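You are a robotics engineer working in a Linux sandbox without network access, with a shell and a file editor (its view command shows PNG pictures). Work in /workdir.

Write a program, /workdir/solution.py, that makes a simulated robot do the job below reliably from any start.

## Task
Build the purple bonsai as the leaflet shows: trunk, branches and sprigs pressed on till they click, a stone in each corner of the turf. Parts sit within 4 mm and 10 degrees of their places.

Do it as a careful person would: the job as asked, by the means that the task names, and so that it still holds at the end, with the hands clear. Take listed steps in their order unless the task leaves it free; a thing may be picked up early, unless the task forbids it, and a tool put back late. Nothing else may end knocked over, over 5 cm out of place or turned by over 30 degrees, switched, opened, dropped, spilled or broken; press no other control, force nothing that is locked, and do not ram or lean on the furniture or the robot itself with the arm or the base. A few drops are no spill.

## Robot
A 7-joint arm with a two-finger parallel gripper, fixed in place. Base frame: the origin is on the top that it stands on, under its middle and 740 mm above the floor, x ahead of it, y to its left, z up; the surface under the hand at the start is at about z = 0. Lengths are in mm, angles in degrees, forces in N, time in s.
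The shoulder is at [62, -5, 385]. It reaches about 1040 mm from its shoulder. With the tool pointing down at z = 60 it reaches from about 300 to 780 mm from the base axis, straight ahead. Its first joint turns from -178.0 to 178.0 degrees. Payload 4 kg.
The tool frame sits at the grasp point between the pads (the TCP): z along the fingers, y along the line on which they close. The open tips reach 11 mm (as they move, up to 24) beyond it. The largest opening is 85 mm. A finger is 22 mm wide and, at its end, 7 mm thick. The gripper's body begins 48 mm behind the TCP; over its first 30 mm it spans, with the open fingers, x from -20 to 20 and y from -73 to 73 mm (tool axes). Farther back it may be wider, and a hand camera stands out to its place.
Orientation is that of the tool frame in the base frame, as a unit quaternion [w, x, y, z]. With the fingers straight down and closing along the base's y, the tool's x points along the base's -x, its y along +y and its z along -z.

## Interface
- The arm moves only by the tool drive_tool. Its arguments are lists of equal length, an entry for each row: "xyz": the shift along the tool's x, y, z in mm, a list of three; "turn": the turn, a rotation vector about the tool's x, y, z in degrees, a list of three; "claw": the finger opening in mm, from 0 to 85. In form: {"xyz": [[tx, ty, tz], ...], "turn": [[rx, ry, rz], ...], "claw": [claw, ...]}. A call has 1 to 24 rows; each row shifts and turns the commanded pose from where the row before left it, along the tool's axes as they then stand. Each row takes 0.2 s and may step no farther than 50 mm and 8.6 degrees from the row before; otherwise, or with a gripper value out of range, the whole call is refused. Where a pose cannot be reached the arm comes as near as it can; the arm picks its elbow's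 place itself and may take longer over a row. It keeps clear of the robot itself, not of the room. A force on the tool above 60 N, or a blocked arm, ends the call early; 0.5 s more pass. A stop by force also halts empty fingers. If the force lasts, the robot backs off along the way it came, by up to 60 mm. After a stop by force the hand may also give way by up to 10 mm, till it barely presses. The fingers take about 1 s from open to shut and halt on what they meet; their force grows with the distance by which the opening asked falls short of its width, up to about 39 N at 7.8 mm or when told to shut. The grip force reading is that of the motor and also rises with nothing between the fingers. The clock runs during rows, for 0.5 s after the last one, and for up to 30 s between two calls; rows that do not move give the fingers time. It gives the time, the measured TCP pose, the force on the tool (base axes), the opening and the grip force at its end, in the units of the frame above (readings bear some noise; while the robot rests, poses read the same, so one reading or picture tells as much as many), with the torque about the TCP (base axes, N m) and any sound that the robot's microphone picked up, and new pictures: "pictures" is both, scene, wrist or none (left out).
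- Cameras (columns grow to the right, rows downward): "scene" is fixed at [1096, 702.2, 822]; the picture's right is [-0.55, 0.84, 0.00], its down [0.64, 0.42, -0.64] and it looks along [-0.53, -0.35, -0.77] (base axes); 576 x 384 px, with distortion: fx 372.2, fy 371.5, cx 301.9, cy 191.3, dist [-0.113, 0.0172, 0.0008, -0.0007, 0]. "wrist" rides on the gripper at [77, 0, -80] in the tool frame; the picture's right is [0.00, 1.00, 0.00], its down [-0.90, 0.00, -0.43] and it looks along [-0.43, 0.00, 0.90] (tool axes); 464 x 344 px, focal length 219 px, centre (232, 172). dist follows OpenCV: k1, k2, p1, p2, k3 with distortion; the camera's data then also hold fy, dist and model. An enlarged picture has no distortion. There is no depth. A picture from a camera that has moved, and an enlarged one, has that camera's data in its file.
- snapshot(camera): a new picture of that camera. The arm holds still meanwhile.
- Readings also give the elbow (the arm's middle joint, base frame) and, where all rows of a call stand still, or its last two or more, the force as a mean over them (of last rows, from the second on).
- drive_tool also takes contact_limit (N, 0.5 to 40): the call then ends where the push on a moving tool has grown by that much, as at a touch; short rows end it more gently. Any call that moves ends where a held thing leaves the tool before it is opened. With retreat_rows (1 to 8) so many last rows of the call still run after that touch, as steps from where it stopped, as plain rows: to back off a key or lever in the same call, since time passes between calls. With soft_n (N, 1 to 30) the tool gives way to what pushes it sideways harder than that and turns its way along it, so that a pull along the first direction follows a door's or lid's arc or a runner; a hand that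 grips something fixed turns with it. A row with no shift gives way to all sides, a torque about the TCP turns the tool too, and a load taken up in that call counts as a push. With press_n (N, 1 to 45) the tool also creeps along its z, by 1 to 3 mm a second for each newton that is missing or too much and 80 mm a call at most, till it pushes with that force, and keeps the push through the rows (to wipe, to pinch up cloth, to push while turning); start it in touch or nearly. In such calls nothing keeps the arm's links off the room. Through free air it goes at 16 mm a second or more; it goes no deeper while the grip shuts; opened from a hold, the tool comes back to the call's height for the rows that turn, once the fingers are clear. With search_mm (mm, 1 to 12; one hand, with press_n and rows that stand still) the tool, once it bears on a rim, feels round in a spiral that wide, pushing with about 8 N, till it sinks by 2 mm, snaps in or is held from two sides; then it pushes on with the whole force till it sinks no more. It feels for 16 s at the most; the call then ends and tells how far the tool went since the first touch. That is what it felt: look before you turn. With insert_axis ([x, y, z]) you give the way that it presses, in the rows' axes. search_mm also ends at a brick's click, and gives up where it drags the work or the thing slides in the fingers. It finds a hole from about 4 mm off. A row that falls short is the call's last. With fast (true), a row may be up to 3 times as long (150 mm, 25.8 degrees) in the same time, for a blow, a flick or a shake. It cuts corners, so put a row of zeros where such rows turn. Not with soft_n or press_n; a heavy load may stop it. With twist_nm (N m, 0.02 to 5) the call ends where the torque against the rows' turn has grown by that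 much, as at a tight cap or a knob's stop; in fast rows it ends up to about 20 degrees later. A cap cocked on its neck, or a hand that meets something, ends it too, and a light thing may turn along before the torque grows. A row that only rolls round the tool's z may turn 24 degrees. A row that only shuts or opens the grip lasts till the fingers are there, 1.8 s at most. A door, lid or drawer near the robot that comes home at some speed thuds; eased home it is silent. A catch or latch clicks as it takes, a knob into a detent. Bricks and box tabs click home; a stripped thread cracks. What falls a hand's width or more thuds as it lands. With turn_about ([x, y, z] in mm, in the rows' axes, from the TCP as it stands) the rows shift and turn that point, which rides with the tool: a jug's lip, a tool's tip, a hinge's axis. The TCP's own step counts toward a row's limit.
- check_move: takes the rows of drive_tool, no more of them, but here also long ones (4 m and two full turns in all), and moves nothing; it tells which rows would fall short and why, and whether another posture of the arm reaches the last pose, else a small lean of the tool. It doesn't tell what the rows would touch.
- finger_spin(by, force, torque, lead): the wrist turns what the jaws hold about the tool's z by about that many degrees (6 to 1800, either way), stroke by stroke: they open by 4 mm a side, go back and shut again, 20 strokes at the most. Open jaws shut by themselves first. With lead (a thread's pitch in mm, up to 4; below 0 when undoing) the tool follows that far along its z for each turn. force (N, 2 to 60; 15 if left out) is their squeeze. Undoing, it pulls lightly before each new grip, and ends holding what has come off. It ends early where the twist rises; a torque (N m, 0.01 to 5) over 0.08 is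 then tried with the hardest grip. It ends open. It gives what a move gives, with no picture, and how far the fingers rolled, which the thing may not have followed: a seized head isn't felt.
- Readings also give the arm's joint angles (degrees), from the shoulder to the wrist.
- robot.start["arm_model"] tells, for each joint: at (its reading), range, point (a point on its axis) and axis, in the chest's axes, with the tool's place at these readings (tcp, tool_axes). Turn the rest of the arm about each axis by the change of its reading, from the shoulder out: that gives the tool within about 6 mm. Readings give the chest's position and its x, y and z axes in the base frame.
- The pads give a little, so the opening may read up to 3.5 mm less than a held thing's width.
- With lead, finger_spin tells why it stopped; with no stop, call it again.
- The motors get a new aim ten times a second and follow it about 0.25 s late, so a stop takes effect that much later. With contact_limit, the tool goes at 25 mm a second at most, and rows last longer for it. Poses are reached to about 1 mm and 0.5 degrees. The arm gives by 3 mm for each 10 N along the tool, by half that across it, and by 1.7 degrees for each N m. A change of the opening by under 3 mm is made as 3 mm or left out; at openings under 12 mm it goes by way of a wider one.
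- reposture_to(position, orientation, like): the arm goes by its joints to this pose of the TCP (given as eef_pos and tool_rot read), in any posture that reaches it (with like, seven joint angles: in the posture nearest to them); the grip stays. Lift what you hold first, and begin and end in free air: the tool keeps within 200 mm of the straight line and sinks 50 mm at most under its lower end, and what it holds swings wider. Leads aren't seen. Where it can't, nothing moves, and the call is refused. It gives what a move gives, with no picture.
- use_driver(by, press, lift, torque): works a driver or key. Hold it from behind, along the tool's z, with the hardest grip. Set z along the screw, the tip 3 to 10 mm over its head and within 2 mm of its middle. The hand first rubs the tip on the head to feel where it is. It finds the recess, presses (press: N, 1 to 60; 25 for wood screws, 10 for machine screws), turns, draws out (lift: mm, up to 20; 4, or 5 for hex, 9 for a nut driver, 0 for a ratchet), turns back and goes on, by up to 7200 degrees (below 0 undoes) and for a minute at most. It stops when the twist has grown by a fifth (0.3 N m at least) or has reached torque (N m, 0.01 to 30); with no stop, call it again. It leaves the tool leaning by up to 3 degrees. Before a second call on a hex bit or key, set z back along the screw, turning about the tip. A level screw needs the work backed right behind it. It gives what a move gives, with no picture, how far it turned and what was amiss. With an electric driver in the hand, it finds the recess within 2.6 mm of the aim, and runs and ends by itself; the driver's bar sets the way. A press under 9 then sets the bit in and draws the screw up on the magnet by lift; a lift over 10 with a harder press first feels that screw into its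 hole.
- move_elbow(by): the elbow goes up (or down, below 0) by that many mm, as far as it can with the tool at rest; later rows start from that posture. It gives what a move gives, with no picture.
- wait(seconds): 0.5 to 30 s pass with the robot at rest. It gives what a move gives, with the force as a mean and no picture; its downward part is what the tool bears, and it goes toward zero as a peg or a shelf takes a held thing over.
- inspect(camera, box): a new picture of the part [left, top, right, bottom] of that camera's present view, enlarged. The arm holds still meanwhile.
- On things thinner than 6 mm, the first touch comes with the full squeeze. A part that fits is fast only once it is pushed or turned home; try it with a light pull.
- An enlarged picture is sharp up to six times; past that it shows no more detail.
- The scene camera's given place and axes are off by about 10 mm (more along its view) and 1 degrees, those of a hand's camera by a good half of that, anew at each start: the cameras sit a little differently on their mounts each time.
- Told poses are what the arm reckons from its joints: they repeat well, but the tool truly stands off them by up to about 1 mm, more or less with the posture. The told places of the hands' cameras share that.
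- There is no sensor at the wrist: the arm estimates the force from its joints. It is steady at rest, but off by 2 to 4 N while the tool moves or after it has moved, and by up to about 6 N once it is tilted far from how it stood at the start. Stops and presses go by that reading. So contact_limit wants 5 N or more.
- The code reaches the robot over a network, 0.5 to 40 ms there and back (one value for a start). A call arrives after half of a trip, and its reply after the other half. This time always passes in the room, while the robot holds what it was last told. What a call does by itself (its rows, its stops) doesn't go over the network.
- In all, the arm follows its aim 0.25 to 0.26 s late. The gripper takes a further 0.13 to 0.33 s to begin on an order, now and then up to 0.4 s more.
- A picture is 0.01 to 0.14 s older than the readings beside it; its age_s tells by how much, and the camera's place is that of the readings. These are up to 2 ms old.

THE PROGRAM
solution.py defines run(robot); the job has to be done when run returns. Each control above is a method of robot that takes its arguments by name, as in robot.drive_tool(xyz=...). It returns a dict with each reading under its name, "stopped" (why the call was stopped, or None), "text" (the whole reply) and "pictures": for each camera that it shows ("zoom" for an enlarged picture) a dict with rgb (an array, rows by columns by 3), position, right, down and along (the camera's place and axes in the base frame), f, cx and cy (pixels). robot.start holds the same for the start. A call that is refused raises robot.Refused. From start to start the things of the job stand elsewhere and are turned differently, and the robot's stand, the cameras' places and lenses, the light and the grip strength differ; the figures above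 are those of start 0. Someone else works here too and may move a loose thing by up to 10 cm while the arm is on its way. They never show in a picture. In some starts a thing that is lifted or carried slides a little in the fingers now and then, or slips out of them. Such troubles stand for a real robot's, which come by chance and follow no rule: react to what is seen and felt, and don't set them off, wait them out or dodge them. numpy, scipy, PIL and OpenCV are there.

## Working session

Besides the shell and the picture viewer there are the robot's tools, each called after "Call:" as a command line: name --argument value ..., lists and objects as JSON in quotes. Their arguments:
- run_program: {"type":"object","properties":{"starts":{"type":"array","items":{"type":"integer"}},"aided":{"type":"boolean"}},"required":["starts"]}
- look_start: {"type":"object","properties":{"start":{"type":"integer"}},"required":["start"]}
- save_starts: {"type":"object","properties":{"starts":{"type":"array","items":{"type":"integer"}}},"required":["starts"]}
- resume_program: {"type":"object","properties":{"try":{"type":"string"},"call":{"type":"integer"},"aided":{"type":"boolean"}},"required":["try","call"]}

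Start 0 reads:
t: 0.0
eef_pos: [518.6, -68.4, 335.4]
tool_rot: [0.0, 0.001, 1.0, 0.001]
ft_force: [0.0, 0.0, 0.0]
moment: [0.0, 0.0, 0.0]
grip_width: 85.0
gripper_force: 0.0
joint angles: [24.6, 30.7, 52.5, 89.8, -25.3, 72.1, -148.1]
elbow: [261.9, 84.0, 744.2]
chest position: [-0.0, -0.1, 384.8]
chest axes: [[1.0, -0.0004, 0.0], [0.0004, 1.0, 0.0], [0.0, 0.0, 1.0]]
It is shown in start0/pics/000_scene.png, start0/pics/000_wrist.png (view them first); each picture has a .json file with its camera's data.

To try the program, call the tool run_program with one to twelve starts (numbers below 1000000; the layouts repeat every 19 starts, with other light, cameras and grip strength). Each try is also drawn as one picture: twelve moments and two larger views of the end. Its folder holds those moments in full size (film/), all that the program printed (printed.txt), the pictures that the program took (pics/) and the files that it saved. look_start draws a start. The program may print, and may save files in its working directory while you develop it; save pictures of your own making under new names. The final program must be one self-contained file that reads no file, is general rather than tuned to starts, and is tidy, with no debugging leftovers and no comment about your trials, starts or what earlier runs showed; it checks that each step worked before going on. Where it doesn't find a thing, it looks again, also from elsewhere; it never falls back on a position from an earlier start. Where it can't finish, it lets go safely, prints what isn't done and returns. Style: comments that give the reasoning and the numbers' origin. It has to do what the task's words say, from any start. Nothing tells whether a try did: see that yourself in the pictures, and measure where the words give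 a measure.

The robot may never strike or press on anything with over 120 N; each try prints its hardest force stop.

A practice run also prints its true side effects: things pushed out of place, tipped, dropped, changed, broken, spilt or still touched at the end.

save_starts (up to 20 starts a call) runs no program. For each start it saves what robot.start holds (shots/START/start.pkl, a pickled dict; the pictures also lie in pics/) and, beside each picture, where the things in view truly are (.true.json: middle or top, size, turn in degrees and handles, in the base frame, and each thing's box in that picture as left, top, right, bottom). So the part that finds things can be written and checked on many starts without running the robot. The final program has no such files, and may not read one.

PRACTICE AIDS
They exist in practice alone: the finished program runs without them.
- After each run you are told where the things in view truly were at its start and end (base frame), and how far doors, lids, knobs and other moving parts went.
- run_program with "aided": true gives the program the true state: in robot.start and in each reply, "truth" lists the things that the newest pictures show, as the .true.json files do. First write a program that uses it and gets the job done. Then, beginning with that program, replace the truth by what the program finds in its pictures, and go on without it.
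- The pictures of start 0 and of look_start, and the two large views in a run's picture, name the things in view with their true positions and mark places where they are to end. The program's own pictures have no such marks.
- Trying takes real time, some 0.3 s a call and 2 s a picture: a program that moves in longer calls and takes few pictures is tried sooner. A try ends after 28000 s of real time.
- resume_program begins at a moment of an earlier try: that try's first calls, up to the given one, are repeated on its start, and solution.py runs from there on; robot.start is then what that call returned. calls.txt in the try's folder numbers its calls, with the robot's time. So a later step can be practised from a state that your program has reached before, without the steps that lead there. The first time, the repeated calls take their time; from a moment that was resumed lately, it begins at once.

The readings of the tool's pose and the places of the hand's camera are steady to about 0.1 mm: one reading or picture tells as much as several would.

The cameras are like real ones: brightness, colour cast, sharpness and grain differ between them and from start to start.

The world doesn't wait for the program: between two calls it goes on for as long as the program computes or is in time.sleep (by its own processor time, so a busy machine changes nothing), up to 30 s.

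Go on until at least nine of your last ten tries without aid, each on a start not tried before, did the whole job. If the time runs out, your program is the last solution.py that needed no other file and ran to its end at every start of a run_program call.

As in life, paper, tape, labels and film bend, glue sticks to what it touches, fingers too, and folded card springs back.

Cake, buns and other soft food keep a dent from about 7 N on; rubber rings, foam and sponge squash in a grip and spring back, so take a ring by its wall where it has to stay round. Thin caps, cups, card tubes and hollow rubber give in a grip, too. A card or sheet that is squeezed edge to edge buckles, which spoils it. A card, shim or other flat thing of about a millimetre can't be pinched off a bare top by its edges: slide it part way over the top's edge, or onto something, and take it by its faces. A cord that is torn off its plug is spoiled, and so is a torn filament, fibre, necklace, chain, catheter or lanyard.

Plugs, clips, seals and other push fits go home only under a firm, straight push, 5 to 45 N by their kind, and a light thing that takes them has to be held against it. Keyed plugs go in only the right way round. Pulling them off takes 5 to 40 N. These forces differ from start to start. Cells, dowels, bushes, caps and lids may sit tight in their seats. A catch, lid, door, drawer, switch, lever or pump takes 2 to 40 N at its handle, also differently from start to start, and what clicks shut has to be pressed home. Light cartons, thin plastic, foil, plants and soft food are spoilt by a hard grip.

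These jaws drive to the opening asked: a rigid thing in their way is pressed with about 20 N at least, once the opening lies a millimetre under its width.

```bash
cd /workdir; ls -laR . | head -50; cat start0/pics/*.json; nproc; free -g; python3 -c "import cv2, scipy, numpy; print(cv2.__version__, scipy.__version__, numpy.__version__)"
```

```text
.:
total 16
drwxr-xr-x  4 agent agent 4096 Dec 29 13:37 .
drwxr-xr-x 22 root  root  4096 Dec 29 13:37 ..
drwxr-xr-x  2 agent agent 4096 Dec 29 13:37 pics
drwxr-xr-x  3 agent agent 4096 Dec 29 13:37 start0

./pics:
total 8
drwxr-xr-x 2 agent agent 4096 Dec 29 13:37 .
drwxr-xr-x 4 agent agent 4096 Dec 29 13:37 ..

./start0:
total 12
drwxr-xr-x 3 agent agent 4096 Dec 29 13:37 .
drwxr-xr-x 4 agent agent 4096 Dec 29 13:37 ..
drwxr-xr-x 2 agent agent 4096 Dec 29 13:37 pics

./start0/pics:
total 652
drwxr-xr-x 2 agent agent   4096 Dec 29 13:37 .
drwxr-xr-x 3 agent agent   4096 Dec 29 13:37 ..
-rw-r--r-- 1 agent agent    272 Jan  1  1970 000_scene.json
-rw-r--r-- 1 agent agent 383840 Jan  1  1970 000_scene.png
-rw-r--r-- 1 agent agent    192 Jan  1  1970 000_wrist.json
-rw-r--r-- 1 agent agent 264117 Jan  1  1970 000_wrist.png
{"position": [1096.0, 702.2, 822.0], "right": [-0.55, 0.8352, 0.0], "down": [0.6437, 0.4239, -0.6372], "along": [-0.5322, -0.3505, -0.7707], "f": 372.2, "cx": 301.9, "cy": 191.3, "fy": 371.5, "dist": [-0.113, 0.0172, 0.0008, -0.0007, 0], "model": "radial", "age_s": 0.034}{"position": [441.7, -67.4, 415.2], "right": [0.0002, 1.0, 0.0011], "down": [0.9027, -0.0007, 0.4305], "along": [0.4305, 0.0009, -0.9027], "f": 219.1, "cx": 232.0, "cy": 172.0, "age_s": 0.042}2
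               total        used        free      shared  buff/cache   available
Mem:               3           0           3           0           0           3
Swap:              0           0           0
4.12.0 1.16.1 2.3.5
```

View /workdir/start0/pics/000_scene.png

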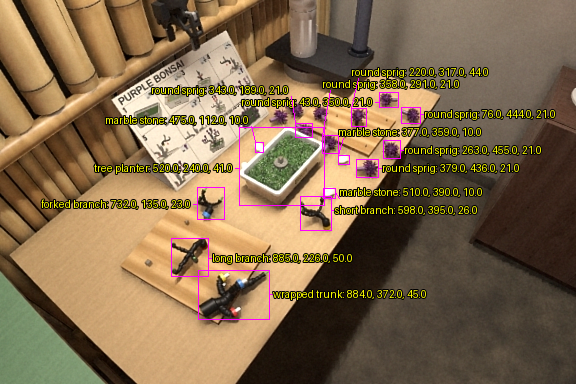

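View /workdir/start0/pics/000_wrist.png

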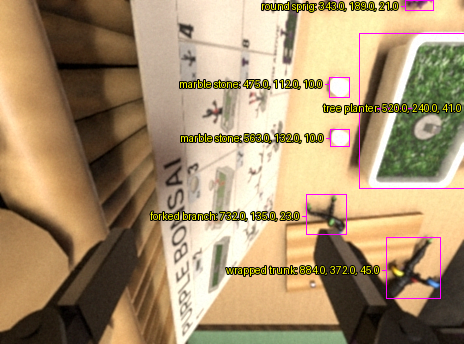

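Call:
save_starts --starts '[0,1,2,3,4,5,6,7,8,9,10,11,12,13,14,15,16,17,18]'

```text
shots/0: start.pkl, pics/000_scene.true.json, pics/000_wrist.true.json
shots/1: start.pkl, pics/000_scene.true.json, pics/000_wrist.true.json
shots/2: start.pkl, pics/000_scene.true.json, pics/000_wrist.true.json
shots/3: start.pkl, pics/000_scene.true.json, pics/000_wrist.true.json
shots/4: start.pkl, pics/000_scene.true.json, pics/000_wrist.true.json
shots/5: start.pkl, pics/000_scene.true.json, pics/000_wrist.true.json
shots/6: start.pkl, pics/000_scene.true.json, pics/000_wrist.true.json
shots/7: start.pkl, pics/000_scene.true.json, pics/000_wrist.true.json
shots/8: start.pkl, pics/000_scene.true.json, pics/000_wrist.true.json
shots/9: start.pkl, pics/000_scene.true.json, pics/000_wrist.true.json
shots/10: start.pkl, pics/000_scene.true.json, pics/000_wrist.true.json
shots/11: start.pkl, pics/000_scene.true.json, pics/000_wrist.true.json
shots/12: start.pkl, pics/000_scene.true.json, pics/000_wrist.true.json
shots/13: start.pkl, pics/000_scene.true.json, pics/000_wrist.true.json
shots/14: start.pkl, pics/000_scene.true.json, pics/000_wrist.true.json
shots/15: start.pkl, pics/000_scene.true.json, pics/000_wrist.true.json
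shots/16: start.pkl, pics/000_scene.true.json, pics/000_wrist.true.json
shots/17: start.pkl, pics/000_scene.true.json, pics/000_wrist.true.json
shots/18: start.pkl, pics/000_scene.true.json, pics/000_wrist.true.json
```

```bash
cd /workdir; ls -R shots/0; cat shots/0/pics/000_scene.true.json; echo; python3 -c "
import pickle
d=pickle.load(open('shots/0/start.pkl','rb'))
for k,v in d.items():
    if k=='pictures':
        for c,p in v.items(): print(c,{a:(b if a!='rgb' else b.shape) for a,b in p.items()})
    else: print(k,v)
"
```

```text
shots/0:
pics
start.pkl

shots/0/pics:
000_scene.json
000_scene.png
000_scene.true.json
000_wrist.json
000_wrist.png
000_wrist.true.json
{"time_s": 0.0, "things": [{"name": "tree planter", "centre": [520.0, 240.0, 41.0], "size": [230.0, 140.0, 82.0], "yaw": 180.0, "tilt": 0, "foot_top_z": [0.0, 82.0], "box": [239, 127, 324, 205]}, {"name": "marble stone", "centre": [475.0, 112.0, 10.0], "size": [36.0, 27.0, 20.0], "yaw": 51.0, "tilt": 0, "foot_top_z": [0.0, 21.0], "box": [255, 142, 263, 152]}, {"name": "marble stone", "centre": [510.0, 390.0, 10.0], "size": [36.0, 27.0, 20.0], "yaw": -35.0, "tilt": 0, "foot_top_z": [0.0, 21.0], "box": [323, 188, 335, 198]}, {"name": "marble stone", "centre": [563.0, 132.0, 10.0], "size": [36.0, 27.0, 20.0], "yaw": 49.0, "tilt": 0, "foot_top_z": [0.0, 21.0]}, {"name": "marble stone", "centre": [377.0, 359.0, 10.0], "size": [36.0, 27.0, 20.0], "yaw": -33.0, "tilt": 0, "foot_top_z": [0.0, 21.0], "box": [338, 155, 349, 164]}, {"name": "wrapped trunk", "centre": [884.0, 372.0, 45.0], "size": [103.0, 71.0, 178.0], "yaw": -109.0, "tilt": 91, "foot_top_z": [-2.0, 92.0], "box": [198, 270, 269, 319]}, {"name": "long branch", "centre": [885.0, 226.0, 50.0], "size": [116.0, 80.0, 74.0], "yaw": -174.0, "tilt": 2,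 "foot_top_z": [11.0, 89.0], "box": [171, 238, 208, 276]}, {"name": "short branch", "centre": [598.0, 395.0, 26.0], "size": [100.0, 80.0, 72.0], "yaw": -100.0, "tilt": 17, "foot_top_z": [-25.0, 77.0], "box": [300, 196, 331, 230]}, {"name": "forked branch", "centre": [732.0, 135.0, 23.0], "size": [74.0, 88.0, 74.0], "yaw": 127.0, "tilt": 70, "foot_top_z": [-39.0, 85.0], "box": [197, 187, 224, 219]}, {"name": "round sprig", "centre": [43.0, 350.0, 21.0], "size": [44.0, 42.0, 60.0], "yaw": 30.0, "tilt": 90, "foot_top_z": [0.0, 42.0], "box": [379, 92, 398, 107]}, {"name": "round sprig", "centre": [343.0, 189.0, 21.0], "size": [44.0, 42.0, 60.0], "yaw": 171.0, "tilt": 90, "foot_top_z": [0.0, 42.0], "box": [295, 123, 312, 137]}, {"name": "round sprig", "centre": [76.0, 444.0, 21.0], "size": [44.0, 42.0, 60.0], "yaw": -176.0, "tilt": 90, "foot_top_z": [0.0, 42.0], "box": [401, 107, 420, 123]}, {"name": "round sprig", "centre": [358.0, 291.0, 21.0], "size": [44.0, 42.0, 60.0], "yaw": -80.0, "tilt": 90, "foot_top_z": [0.0, 42.0], "box": [322, 135, 338, 153]}, {"name": "round sprig", "centre": [220.0, 317.0, 44.0], "size": [44.0, 42.0, 60.0], "yaw": 180.0, "tilt": 0, "foot_top_z": [14.0, 74.0], "box": [351, 108, 366, 126]}, {"name": "round sprig", "centre": [379.0, 436.0, 21.0], "size": [44.0, 42.0, 60.0], "yaw": -139.0, "tilt": 90, "foot_top_z": [0.0, 42.0], "box": [356, 159, 378, 177]}, {"name": "round sprig", "centre": [263.0, 455.0, 21.0], "size": [44.0, 42.0, 60.0], "yaw": 144.0, "tilt": 90, "foot_top_z": [0.0, 42.0], "box": [383, 140, 400, 158]}]}
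stopped None
text t: 0.0
eef_pos: [518.6, -68.4, 335.4]
tool_rot: [0.0, 0.001, 1.0, 0.001]
ft_force: [0.0, 0.0, 0.0]
moment: [0.0, 0.0, 0.0]
grip_width: 85.0
gripper_force: 0.0
joint angles: [24.6, 30.7, 52.5, 89.8, -25.3, 72.1, -148.1]
elbow: [261.9, 84.0, 744.2]
chest position: [-0.0, -0.1, 384.8]
chest axes: [[1.0, -0.0004, 0.0], [0.0004, 1.0, 0.0], [0.0, 0.0, 1.0]]
t 0.0
eef_pos [518.6, -68.4, 335.4]
tool_rot [0.0, 0.001, 1.0, 0.001]
ft_force [0.0, 0.0, 0.0]
moment [0.0, 0.0, 0.0]
grip_width 85.0
gripper_force 0.0
joint angles [24.6, 30.7, 52.5, 89.8, -25.3, 72.1, -148.1]
elbow [261.9, 84.0, 744.2]
chest position [-0.0, -0.1, 384.8]
chest axes [[1.0, -0.0004, 0.0], [0.0004, 1.0, 0.0], [0.0, 0.0, 1.0]]
scene {'position': array([1096. ,  702.2,  822. ]), 'right': array([-0.55  ,  0.8352,  0.    ]), 'down': array([ 0.6437,  0.4239, -0.6372]), 'along': array([-0.5322, -0.3505, -0.7707]), 'f': 372.2, 'cx': 301.9, 'cy': 191.3, 'fy': 371.5, 'dist': array([-0.113 ,  0.0172,  0.0008, -0.0007,  0.    ]), 'model': 'radial', 'age_s': 0.034, 'rgb': (384, 576, 3)}
wrist {'position': array([441.7, -67.4, 415.2]), 'right': array([2.0e-04, 1.0e+00, 1.1e-03]), 'down': array([ 9.027e-01, -7.000e-04,  4.305e-01]), 'along': array([ 4.305e-01,  9.000e-04, -9.027e-01]), 'f': 219.1, 'cx': 232.0, 'cy': 172.0, 'age_s': 0.042, 'rgb': (344, 464, 3)}
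arm_model {'at': [24.56, 30.66, 52.49, 89.85, -25.26, 72.08, -148.07], 'range': [[-175.0, 175.0], [-126.0, 126.0], [-175.0, 175.0], [2.0, 145.0], [-175.0, 175.0], [-117.0, 117.0], [-175.0, 175.0]], 'point': [[60.0, 0.0, -128.3], [62.2, -4.9, 0.0], [162.5, 33.9, 181.0], [262.4, 83.8, 359.4], [433.0, -15.7, 292.6], [518.6, -68.8, 259.9], [518.8, -68.4, 92.5]], 'axis': [[0.0, 0.0, 1.0], [-0.4156, 0.9095, 0.0], [-0.4638, -0.212, -0.8602], [0.3675, 0.8375, -0.4045], [-0.8074, 0.5032, 0.3082], [0.5293, 0.8484, 0.0016], [-0.0003, -0.0017, 1.0]], 'slides': [False, False, False, False, False, False, False], 'tcp': [518.8, -68.2, -49.6], 'tool_axes': [[-1.0, 0.0005, -0.0003], [0.0005, 1.0, 0.0017], [0.0003, 0.0017, -1.0]]}
```

```bash
cd /workdir; mkdir -p tmp; python3 -c "
import pickle, cv2, numpy as np
ims=[]
for s in range(19):
    d=pickle.load(open(f'shots/{s}/start.pkl','rb'))
    im=d['scene']['rgb'] if 'scene' in d else d['pictures']['scene']['rgb']
    im=im[...,::-1].copy(); cv2.putText(im,str(s),(5,25),0,0.8,(0,255,255),2)
    ims.append(im)
ims.append(ims[0]*0)
for k in range(0,20,4):
    cv2.imwrite(f'tmp/sc{k//4}.png',cv2.resize(np.vstack([np.hstack(ims[k:k+2]),np.hstack(ims[k+2:k+4])]),None,fx=1.5,fy=1.5,interpolation=cv2.INTER_CUBIC))
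print(type(d), d.keys())
"
```

```text
<class 'dict'> dict_keys(['stopped', 'text', 't', 'eef_pos', 'tool_rot', 'ft_force', 'moment', 'grip_width', 'gripper_force', 'joint angles', 'elbow', 'chest position', 'chest axes', 'pictures', 'arm_model'])
```

View /workdir/tmp/sc0.png

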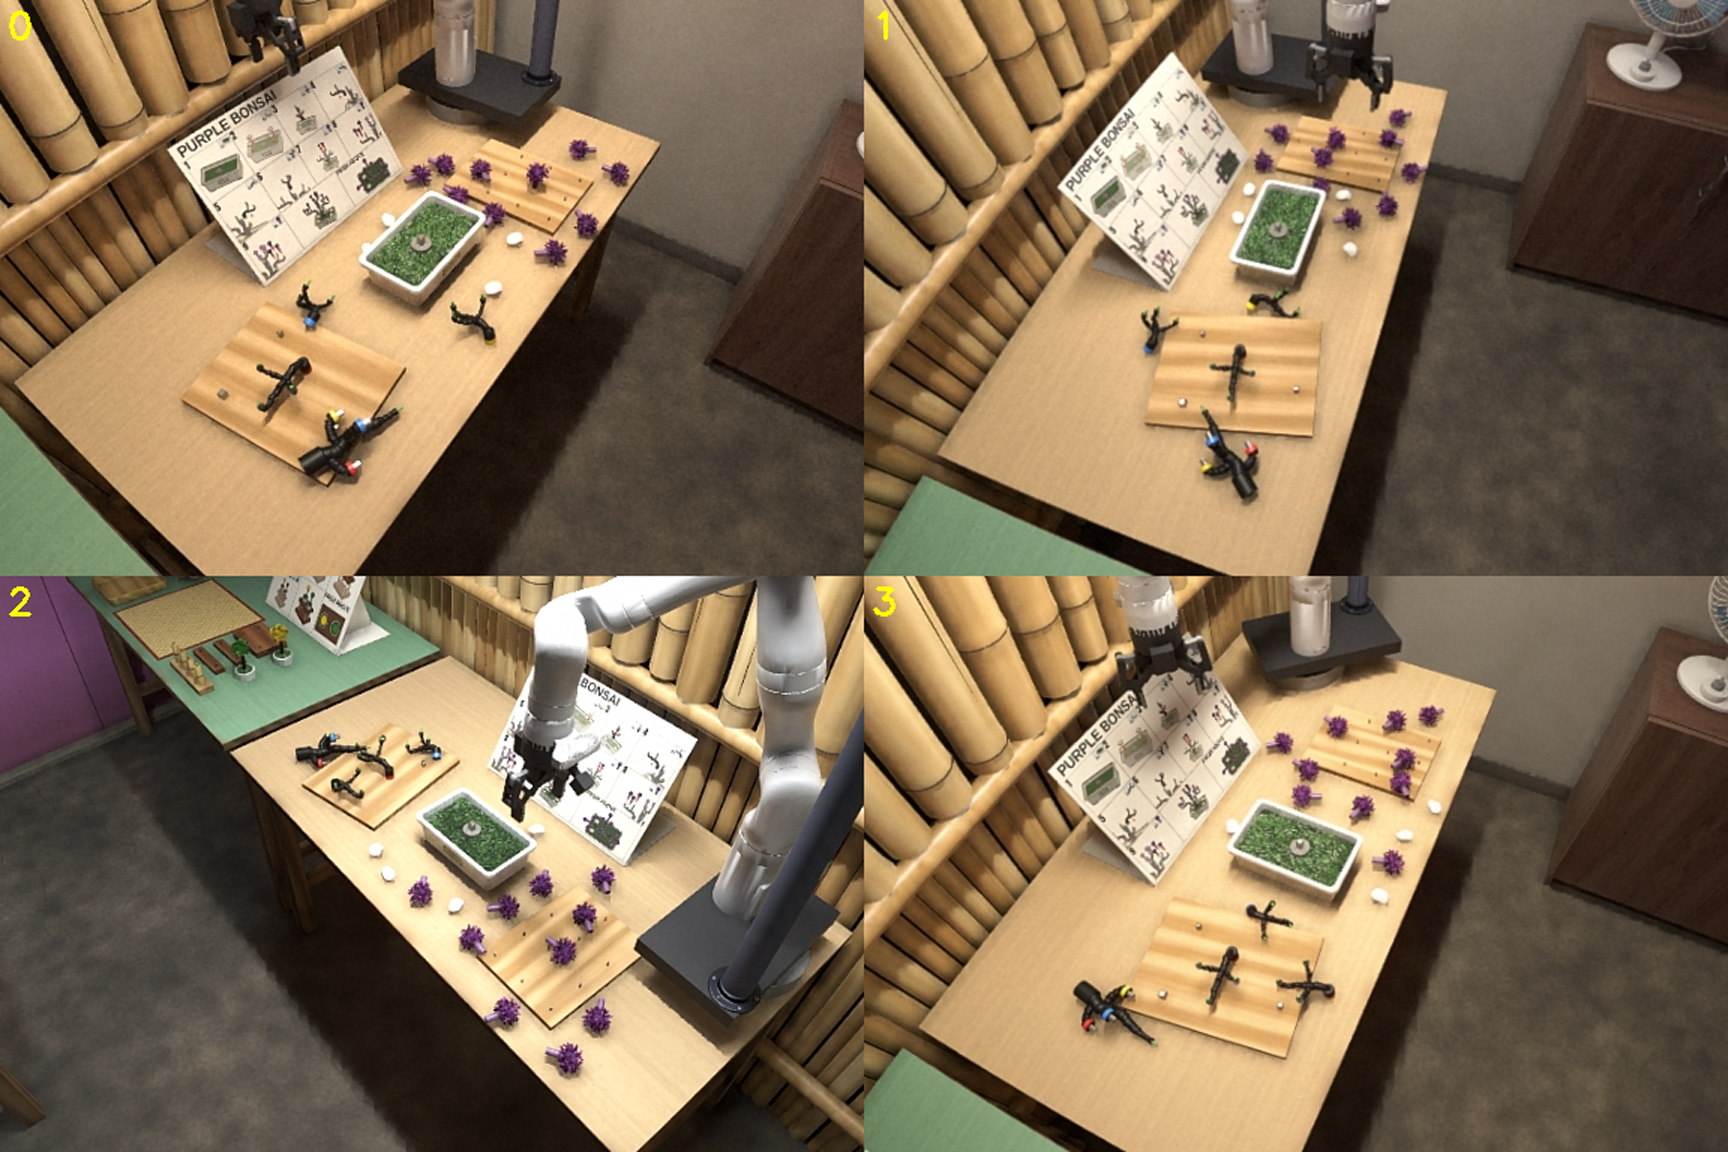

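View /workdir/tmp/sc1.png

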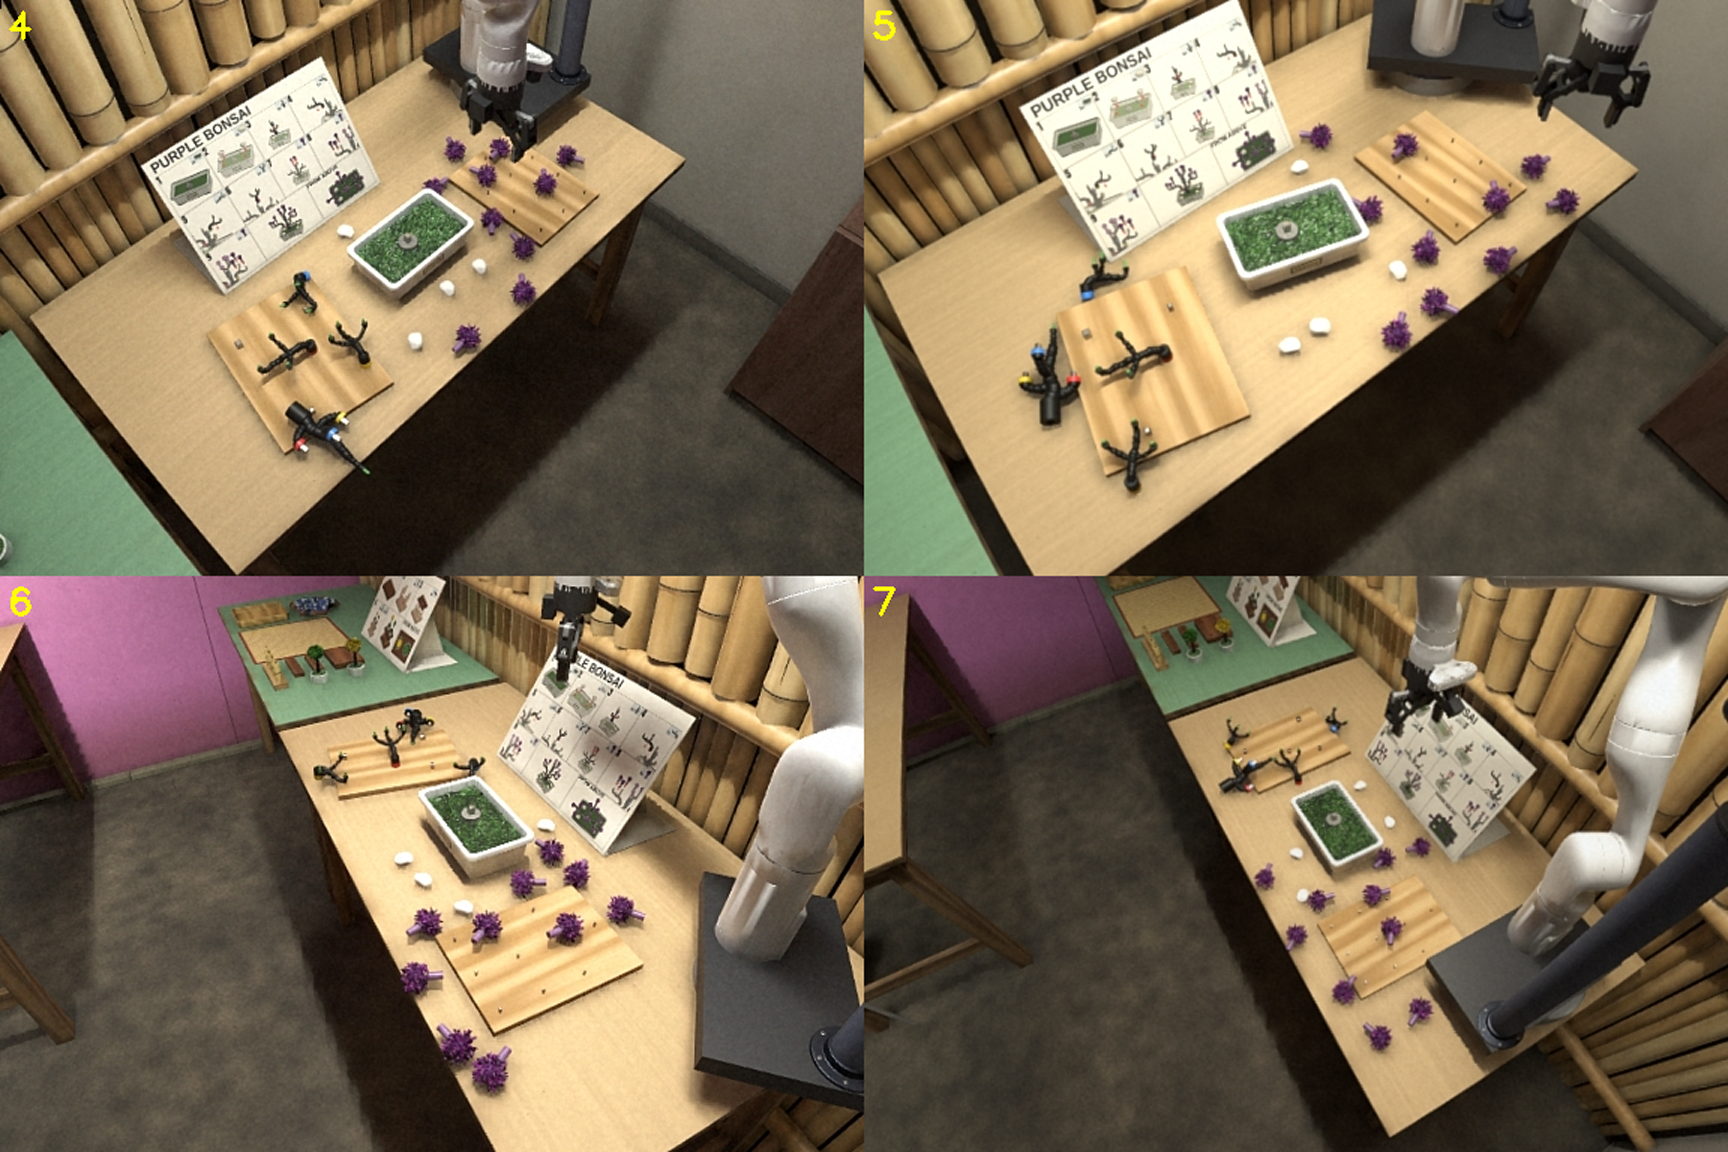

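View /workdir/tmp/sc2.png

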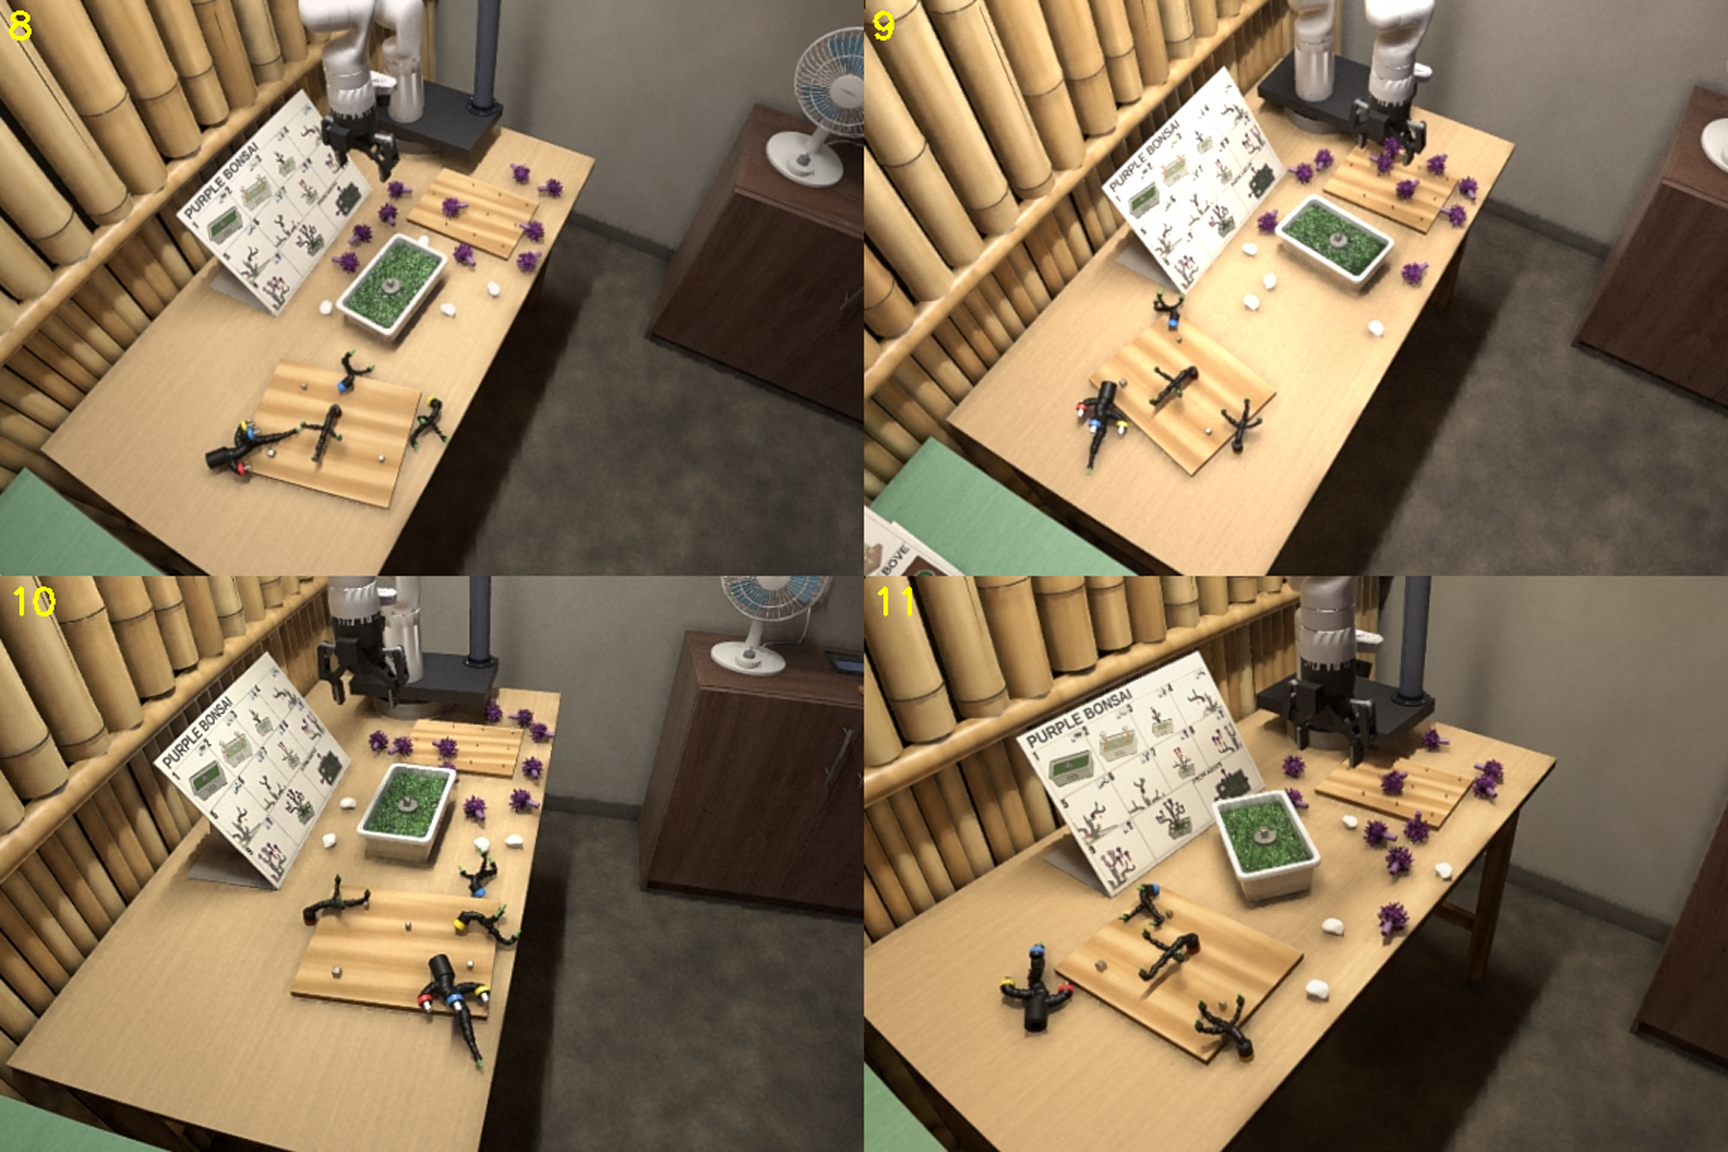

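```bash
cd /workdir; python3 -c "
import json,pickle
for s in range(19):
    d=pickle.load(open(f'shots/{s}/start.pkl','rb'))
    print('--',s,d['eef_pos'],d['pictures']['scene']['position'], d['arm_model']['point'][0])
    seen={}
    for c in ('scene','wrist'):
        for t in json.load(open(f'shots/{s}/pics/000_{c}.true.json'))['things']:
            seen[(t['name'],tuple(t['centre']))]=t
    o={}
    for t in seen.values():
        o.setdefault(t['name'],[]).append('%d,%d,%d/%d/%d'%(*t['centre'],t['yaw'],t['tilt']))
    print('  '+' | '.join(k.split()[0]+': '+' '.join(v) for k,v in o.items()))
"
```

```text
-- 0 [518.6, -68.4, 335.4] [1096.   702.2  822. ] [60.0, 0.0, -128.3]
  tree: 520,240,41/180/0 | marble: 475,112,10/51/0 510,390,10/-35/0 563,132,10/49/0 377,359,10/-33/0 | wrapped: 884,372,45/-109/91 | long: 885,226,50/-174/2 | short: 598,395,26/-100/17 | forked: 732,135,23/127/70 | round: 43,350,21/30/90 343,189,21/171/90 76,444,21/-176/90 358,291,21/-80/90 220,317,44/180/0 379,436,21/-139/90 263,455,21/144/90
-- 1 [422.9, 341.5, 329.3] [1191.9  541.4  932.8] [60.0, 0.0, -128.3]
  tree: 526,234,41/-179/0 | marble: 490,119,10/29/0 502,381,10/-132/0 358,325,10/-63/0 403,111,10/-3/0 | wrapped: 986,291,40/-41/84 | long: 850,266,50/-166/2 | short: 680,279,21/80/53 | forked: 798,74,23/108/43 | round: 198,257,35/123/90 56,392,21/46/90 362,261,21/-165/90 240,466,21/37/90 430,352,21/-150/90 271,243,35/149/90 359,426,21/111/90
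-- 2 [341.1, 274.2, 300.0] [-227.7  936.7 1097.4] [60.0, 0.0, -128.3]
  tree: 526,242,41/-178/0 | marble: 486,99,10/-130/0 434,369,10/-76/0 585,423,10/152/0 654,403,10/111/0 | wrapped: 976,302,43/-33/83 | long: 869,257,50/-168/2 | short: 823,359,49/-168/1 | forked: 846,130,33/-70/58 | round: 286,101,21/56/90 503,400,21/-137/90 364,199,21/-147/90 237,210,35/59/90 68,440,21/-58/90 194,466,21/-13/90 339,402,21/84/90
-- 3 [400.2, -367.6, 338.1] [1176.6 -398.8  958.2] [60.0, 0.0, -128.3]
  tree: 577,-220,41/-136/0 | marble: 711,-97,10/-149/0 551,100,10/-6/0 452,-315,10/-19/0 598,7,10/60/0 | wrapped: 775,-617,35/126/89 | long: 775,-424,50/143/2 | short: 837,-295,33/-117/6 | forked: 690,-310,23/-43/42 | round: 648,-55,21/153/90 509,-55,21/-149/90 361,-124,21/123/90 426,79,35/-157/90 494,49,35/-96/90 304,219,21/7/90 439,-145,21/-25/90
-- 4 [414.9, 350.9, 329.8] [1109.   910.9 1184.9] [60.0, 0.0, -128.3]
  tree: 520,240,41/180/0 | marble: 659,390,10/-128/0 531,350,10/-101/0 576,97,10/-64/0 448,359,10/-104/0 | wrapped: 902,431,41/-173/96 | long: 857,260,50/171/2 | short: 751,315,40/-98/17 | forked: 747,168,33/-31/58 | round: 599,459,21/-85/90 84,305,21/18/90 353,306,21/-48/90 192,316,35/137/90 197,182,35/-79/90 432,460,21/137/90 273,206,35/-165/90
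-- 5 [491.9, 171.4, 330.2] [1226.4 -118.5  991.5] [60.0, 0.0, -128.3]
  tree: 536,-228,41/119/0 | marble: 731,-210,10/103/0 351,-240,10/115/0 565,-43,10/-154/0 690,-164,10/-90/0 | wrapped: 822,-583,35/-73/88 | long: 800,-441,50/121/2 | short: 940,-411,33/-171/6 | forked: 636,-541,20/52/57 | round: 524,137,21/39/90 384,253,21/-156/90 396,127,35/97/90 633,30,21/-23/90 442,-109,21/-26/90 515,5,21/81/90 686,-38,21/79/90
-- 6 [417.4, -369.6, 312.4] [294.8 613.1 697.9] [60.0, 0.0, -128.3]
  tree: 537,-198,41/135/0 | marble: 496,-11,10/170/0 641,-94,10/35/0 407,-282,10/3/0 588,-54,10/151/0 | wrapped: 813,-563,43/-160/83 | long: 815,-431,50/125/2 | short: 905,-298,33/167/6 | forked: 607,-412,25/12/27 | round: 401,-97,21/109/90 544,57,21/-31/90 426,243,21/59/90 443,47,35/-13/90 363,260,21/161/90 226,-81,21/80/90 322,6,36/-40/94
-- 7 [465.9, 56.4, 366.7] [-62.2 556.2 989.4] [60.0, 0.0, -128.3]
  tree: 527,196,41/-180/0 | marble: 524,310,10/-151/0 637,57,10/-100/0 495,53,10/151/0 410,349,10/126/0 | wrapped: 811,309,44/11/82 | long: 786,196,32/180/7 | short: 976,282,30/-23/45 | forked: 890,-5,23/-129/70 | round: 399,137,21/-163/90 376,316,21/-9/90 167,371,21/-154/90 56,366,21/-68/90 496,402,21/-133/90 226,226,35/55/90 321,201,35/166/90
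-- 8 [468.5, 160.6, 308.5] [1051.   618.8  979.7] [60.0, 0.0, -128.3]
  tree: 526,238,41/176/0 | marble: 363,219,10/6/0 621,119,10/16/0 504,354,10/73/0 409,420,10/39/0 | wrapped: 936,177,46/-130/88 | long: 861,288,50/-166/2 | short: 754,442,21/-11/53 | forked: 720,249,23/96/70 | round: 364,329,21/-26/90 303,464,21/63/90 247,244,35/37/90 49,328,21/152/90 249,89,21/22/90 68,420,21/-146/90 503,91,21/-165/90
-- 9 [389.3, 340.0, 331.0] [1299.7  707.3 1279.6] [60.0, 0.0, -128.3]
  tree: 426,259,41/-98/0 | marble: 564,176,10/-146/0 511,90,10/83/0 629,172,10/-109/0 557,430,10/-120/0 | wrapped: 1019,83,40/115/95 | long: 883,159,50/168/2 | short: 879,310,33/-160/6 | forked: 733,29,25/142/61 | round: 201,103,21/100/90 108,451,21/-49/90 143,232,35/180/90 185,327,35/71/90 257,73,21/-168/90 75,355,35/81/90 389,442,21/65/90
-- 10 [545.1, 89.7, 291.1] [1330.8  426.8  716.6] [60.0, 0.0, -128.3]
  tree: 520,140,41/180/0 | marble: 603,-2,10/-165/0 485,-7,10/-69/0 534,348,10/99/0 556,291,10/-142/0 | wrapped: 929,325,45/122/92 | long: 769,81,32/-58/7 | short: 764,344,32/73/50 | forked: 639,305,20/84/57 | round: 418,355,21/-20/90 355,181,21/-45/90 139,363,21/-19/90 468,263,21/-55/90 302,358,21/-72/90 63,229,30/-92/180 258,-17,21/-85/90
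-- 11 [484.1, 323.5, 266.8] [1190.7  807.1  749.7] [60.0, 0.0, -128.3]
  tree: 489,189,41/-126/0 | marble: 685,443,10/-83/0 313,252,10/64/0 567,389,10/-75/0 343,467,10/-126/0 | wrapped: 909,99,34/-39/89 | long: 779,247,50/-177/2 | short: 821,386,33/-98/6 | forked: 715,130,33/-42/58 | round: -50,246,21/-159/90 325,329,21/5/90 -1,395,21/-178/90 514,461,21/-77/90 167,268,35/82/90 327,134,21/-5/90 70,423,21/-33/90
-- 12 [320.6, 394.0, 313.7] [1121.8  655.   961.5] [60.0, 0.0, -128.3]
  tree: 520,240,41/180/0 | marble: 689,337,10/62/0 553,89,10/77/0 681,257,10/145/0 448,367,10/157/0 | wrapped: 1027,174,34/2/89 | long: 887,295,50/169/2 | short: 911,443,25/29/63 | forked: 779,98,19/168/58 | round: 600,358,21/-117/90 50,331,21/-59/90 362,408,21/-51/90 519,471,21/-61/90 58,414,21/-105/90 246,312,35/110/90 102,483,21/114/90
-- 13 [486.7, -49.5, 372.6] [-123.   696.9  789.8] [60.0, 0.0, -128.3]
  tree: 566,216,41/-178/0 | marble: 553,385,10/-154/0 472,378,10/-152/0 247,460,10/-124/0 351,460,10/-65/0 | wrapped: 882,128,47/83/90 | long: 847,257,50/175/2 | short: 858,390,32/69/50 | forked: 758,138,33/169/58 | round: 365,371,21/51/90 74,417,21/-174/90 241,384,35/-175/90 301,359,35/88/90 343,124,21/111/90 59,316,21/42/90 361,243,21/-133/90
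-- 14 [377.1, 374.5, 306.8] [1570.4  734.3  866.1] [60.0, 0.0, -128.3]
  tree: 520,240,41/180/0 | marble: 588,377,10/80/0 526,385,10/111/0 424,441,10/-121/0 639,127,10/-12/0 | wrapped: 964,171,46/160/88 | long: 916,403,32/65/7 | short: 744,439,22/-151/49 | forked: 789,126,33/-37/9 | round: 305,305,35/-24/90 203,214,35/59/90 78,330,21/-12/90 445,128,21/-31/90 233,353,35/-163/90 299,462,21/49/90 349,121,21/-101/90
-- 15 [543.1, -6.8, 324.5] [ 52.5 679.7 967. ] [60.0, 0.0, -128.3]
  tree: 520,240,41/180/0 | marble: 514,362,10/-16/0 623,404,10/150/0 363,217,10/-170/0 430,356,10/21/0 | wrapped: 969,135,46/125/90 | long: 871,246,50/-169/2 | short: 908,406,33/-29/6 | forked: 782,61,25/44/62 | round: 285,169,35/149/90 383,466,21/68/90 91,420,21/99/90 493,465,21/14/90 192,414,35/-68/90 172,319,35/-71/90 272,80,21/-179/90
-- 16 [543.3, -16.4, 328.7] [-247.1  473.5  684.4] [60.0, 0.0, -128.3]
  tree: 520,240,41/180/0 | marble: 659,96,10/-9/0 348,108,10/42/0 613,341,10/5/0 437,69,10/-150/0 | wrapped: 839,132,40/-73/95 | long: 853,307,50/174/2 | short: 943,410,33/174/6 | forked: 718,179,36/83/29 | round: 623,403,21/-89/90 252,468,21/-82/90 210,208,35/-177/90 512,426,21/171/90 104,413,35/116/90 202,325,35/124/90 160,151,35/-34/91
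-- 17 [376.4, 336.7, 298.4] [1504.3  649.2 1022.2] [60.0, 0.0, -128.3]
  tree: 561,202,41/92/0 | marble: 614,453,10/-142/0 649,366,10/4/0 377,285,10/8/0 479,430,10/117/0 | wrapped: 851,91,42/93/83 | long: 948,223,32/-19/7 | short: 740,354,32/-160/28 | forked: 707,127,23/157/70 | round: 371,468,21/-67/90 207,214,35/24/90 316,391,35/-18/90 349,215,21/172/90 61,289,21/-59/90 208,317,35/-92/90 368,124,21/-157/90
-- 18 [481.3, 252.2, 363.6] [ 309.5 1141.6  934.2] [60.0, 0.0, -128.3]
  tree: 272,494,41/-58/0 | marble: 19,604,10/49/0 177,703,10/27/0 191,376,10/29/0 102,579,10/-42/0 | wrapped: 649,669,34/-25/89 | long: 460,749,50/-145/2 | short: 389,874,32/86/32 | forked: 423,612,29/-46/45 | round: 14,310,35/111/90 -87,489,21/-142/90 -15,372,35/-99/90 141,318,35/-98/90 61,447,21/16/90 -119,212,21/-82/90 211,286,21/19/90
```

```bash
cd /workdir; cat > solution.py <<'E'
import numpy as np
def run(robot):
    print([m for m in dir(robot) if not m.startswith('_')])
    for box in ([100,0,290,175],[105,35,185,115],[160,10,240,90],[200,0,280,80],[125,85,205,165],[180,55,260,135],[215,40,295,120],[90,200,180,290],[130,200,220,270],[130,270,220,340],[230,110,345,200],[130,160,190,210],[340,70,400,120]):
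        r=robot.inspect(camera='scene',box=box)
        z=r['pictures']['zoom']
        print(box,{k:(v if k!='rgb' else v.shape) for k,v in z.items()}, r.get('t'))
    print(r['text'])
E
```

```text
(no output)
```

Call:
run_program --starts '[5]' --aided true

```text
start 5: the program ran to its end; ended at 1 s after 13 calls; force stops 0; side effects: none; picture: runs/002_start5/film.png
truly, at the start (base frame, mm): tree planter middle [536.0, -228.0, 41.0], turned 119.0 degrees; marble stone middle [731.0, -210.0, 10.0], turned 103.0 degrees; marble stone middle [351.0, -240.0, 10.0], turned 115.0 degrees; marble stone middle [565.0, -43.0, 10.0], turned -154.0 degrees; marble stone middle [690.0, -164.0, 10.0], turned -90.0 degrees; wrapped trunk middle [822.0, -583.0, 35.0], turned -73.0 degrees; long branch middle [800.0, -441.0, 50.0], turned 121.0 degrees; short branch middle [940.0, -411.0, 33.0], turned -171.0 degrees; forked branch middle [636.0, -541.0, 20.0], turned 52.0 degrees; round sprig middle [524.0, 137.0, 21.0], turned 39.0 degrees; round sprig middle [384.0, 253.0, 21.0], turned -156.0 degrees; round sprig middle [396.0, 127.0, 35.0], turned 97.0 degrees; round sprig middle [633.0, 30.0, 21.0], turned -23.0 degrees; round sprig middle [442.0, -109.0, 21.0], turned -26.0 degrees; round sprig middle [515.0, 5.0, 21.0], turned 81.0 degrees; round sprig middle [686.0, -38.0, 21.0], turned 79.0 degrees
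truly, at the end (base frame, mm): tree planter middle [536.0, -228.0, 41.0], turned 119.0 degrees; marble stone middle [731.0, -210.0, 10.0], turned 103.0 degrees; marble stone middle [351.0, -240.0, 10.0], turned 115.0 degrees; marble stone middle [565.0, -43.0, 10.0], turned -154.0 degrees; marble stone middle [690.0, -164.0, 10.0], turned -90.0 degrees; wrapped trunk middle [822.0, -583.0, 35.0], turned -73.0 degrees; long branch middle [800.0, -441.0, 50.0], turned 121.0 degrees; short branch middle [940.0, -411.0, 33.0], turned -171.0 degrees; forked branch middle [636.0, -541.0, 20.0], turned 52.0 degrees; round sprig middle [524.0, 137.0, 21.0], turned 39.0 degrees; round sprig middle [384.0, 253.0, 21.0], turned -156.0 degrees; round sprig middle [396.0, 127.0, 35.0], turned 97.0 degrees; round sprig middle [633.0, 30.0, 21.0], turned -23.0 degrees; round sprig middle [442.0, -109.0, 21.0], turned -26.0 degrees; round sprig middle [515.0, 5.0, 21.0], turned 81.0 degrees; round sprig middle [686.0, -38.0, 21.0], turned 79.0 degrees
 0.9936,  0.    ]), 'down': array([ 0.8459,  0.096 , -0.5246]), 'along': array([-0.5213, -0.0592, -0.8513]), 'f': 2098.9, 'cx': 935.1, 'cy': 507.3, 'age_s': 0.046, 'rgb': (384, 576, 3)} None
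[180, 55, 260, 135] {'position': array([1226.4, -118.5,  991.5]), 'right': array([-0.1128,  0.9936,  0.    ]), 'down': array([ 0.8459,  0.096 , -0.5246]), 'along': array([-0.5213, -0.0592, -0.8513]), 'f': 2096.6, 'cx': 673.8, 'cy': 646.4, 'age_s': 0.076, 'rgb': (384, 576, 3)} None
[215, 40, 295, 120] {'position': array([1226.4, -118.5,  991.5]), 'right': array([-0.1128,  0.9936,  0.    ]), 'down': array([ 0.8459,  0.096 , -0.5246]), 'along': array([-0.5213, -0.0592, -0.8513]), 'f': 2098.9, 'cx': 509.3, 'cy': 717.0, 'age_s': 0.049, 'rgb': (384, 576, 3)} None
[90, 200, 180, 290] {'position': array([1226.4, -118.5,  991.5]), 'right': array([-0.1128,  0.9936,  0.    ]), 'down': array([ 0.8459,  0.096 , -0.5246]), 'along': array([-0.5213, -0.0592, -0.8513]), 'f': 1862.5, 'cx': 991.4, 'cy': -36.2, 'age_s': 0.099, 'rgb': (384, 576, 3)} None
[130, 200, 220, 270] {'position': array([1226.4, -118.5,  991.5]), 'right': array([-0.1128,  0.9936,  0.    ]), 'down': array([ 0.8459,  0.096 , -0.5246]), 'along': array([-0.5213, -0.0592, -0.8513]), 'f': 2422.4, 'cx': 978.1, 'cy': -47.1, 'age_s': 0.072, 'rgb': (384, 576, 3)} None
[130, 270, 220, 340] {'position': array([1226.4, -118.5,  991.5]), 'right': array([-0.1128,  0.9936,  0.    ]), 'down': array([ 0.8459,  0.096 , -0.5246]), 'along': array([-0.5213, -0.0592, -0.8513]), 'f': 2347.6, 'cx': 961.6, 'cy': -412.6, 'age_s': 0.046, 'rgb': (384, 576, 3)} None
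[230, 110, 345, 200] {'position': array([1226.4, -118.5,  991.5]), 'right': array([-0.1128,  0.9936,  0.    ]), 'down': array([ 0.8459,  0.096 , -0.5246]), 'along': array([-0.5213, -0.0592, -0.8513]), 'f': 1911.1, 'cx': 349.3, 'cy': 346.9, 'age_s': 0.086, 'rgb': (384, 576, 3)} None
[130, 160, 190, 210] {'position': array([1226.4, -118.5,  991.5]), 'right': array([-0.1128,  0.9936,  0.    ]), 'down': array([ 0.8459,  0.096 , -0.5246]), 'along': array([-0.5213, -0.0592, -0.8513]), 'f': 3407.8, 'cx': 1372.1, 'cy': 240.8, 'age_s': 0.059, 'rgb': (384, 576, 3)} None
[340, 70, 400, 120] {'position': array([1226.4, -118.5,  991.5]), 'right': array([-0.1128,  0.9936,  0.    ]), 'down': array([ 0.8459,  0.096 , -0.5246]), 'along': array([-0.5213, -0.0592, -0.8513]), 'f': 3359.7, 'cx': -225.0, 'cy': 917.8, 'age_s': 0.042, 'rgb': (384, 576, 3)} None
7.44 times; it has an f, cx and cy of its own
```

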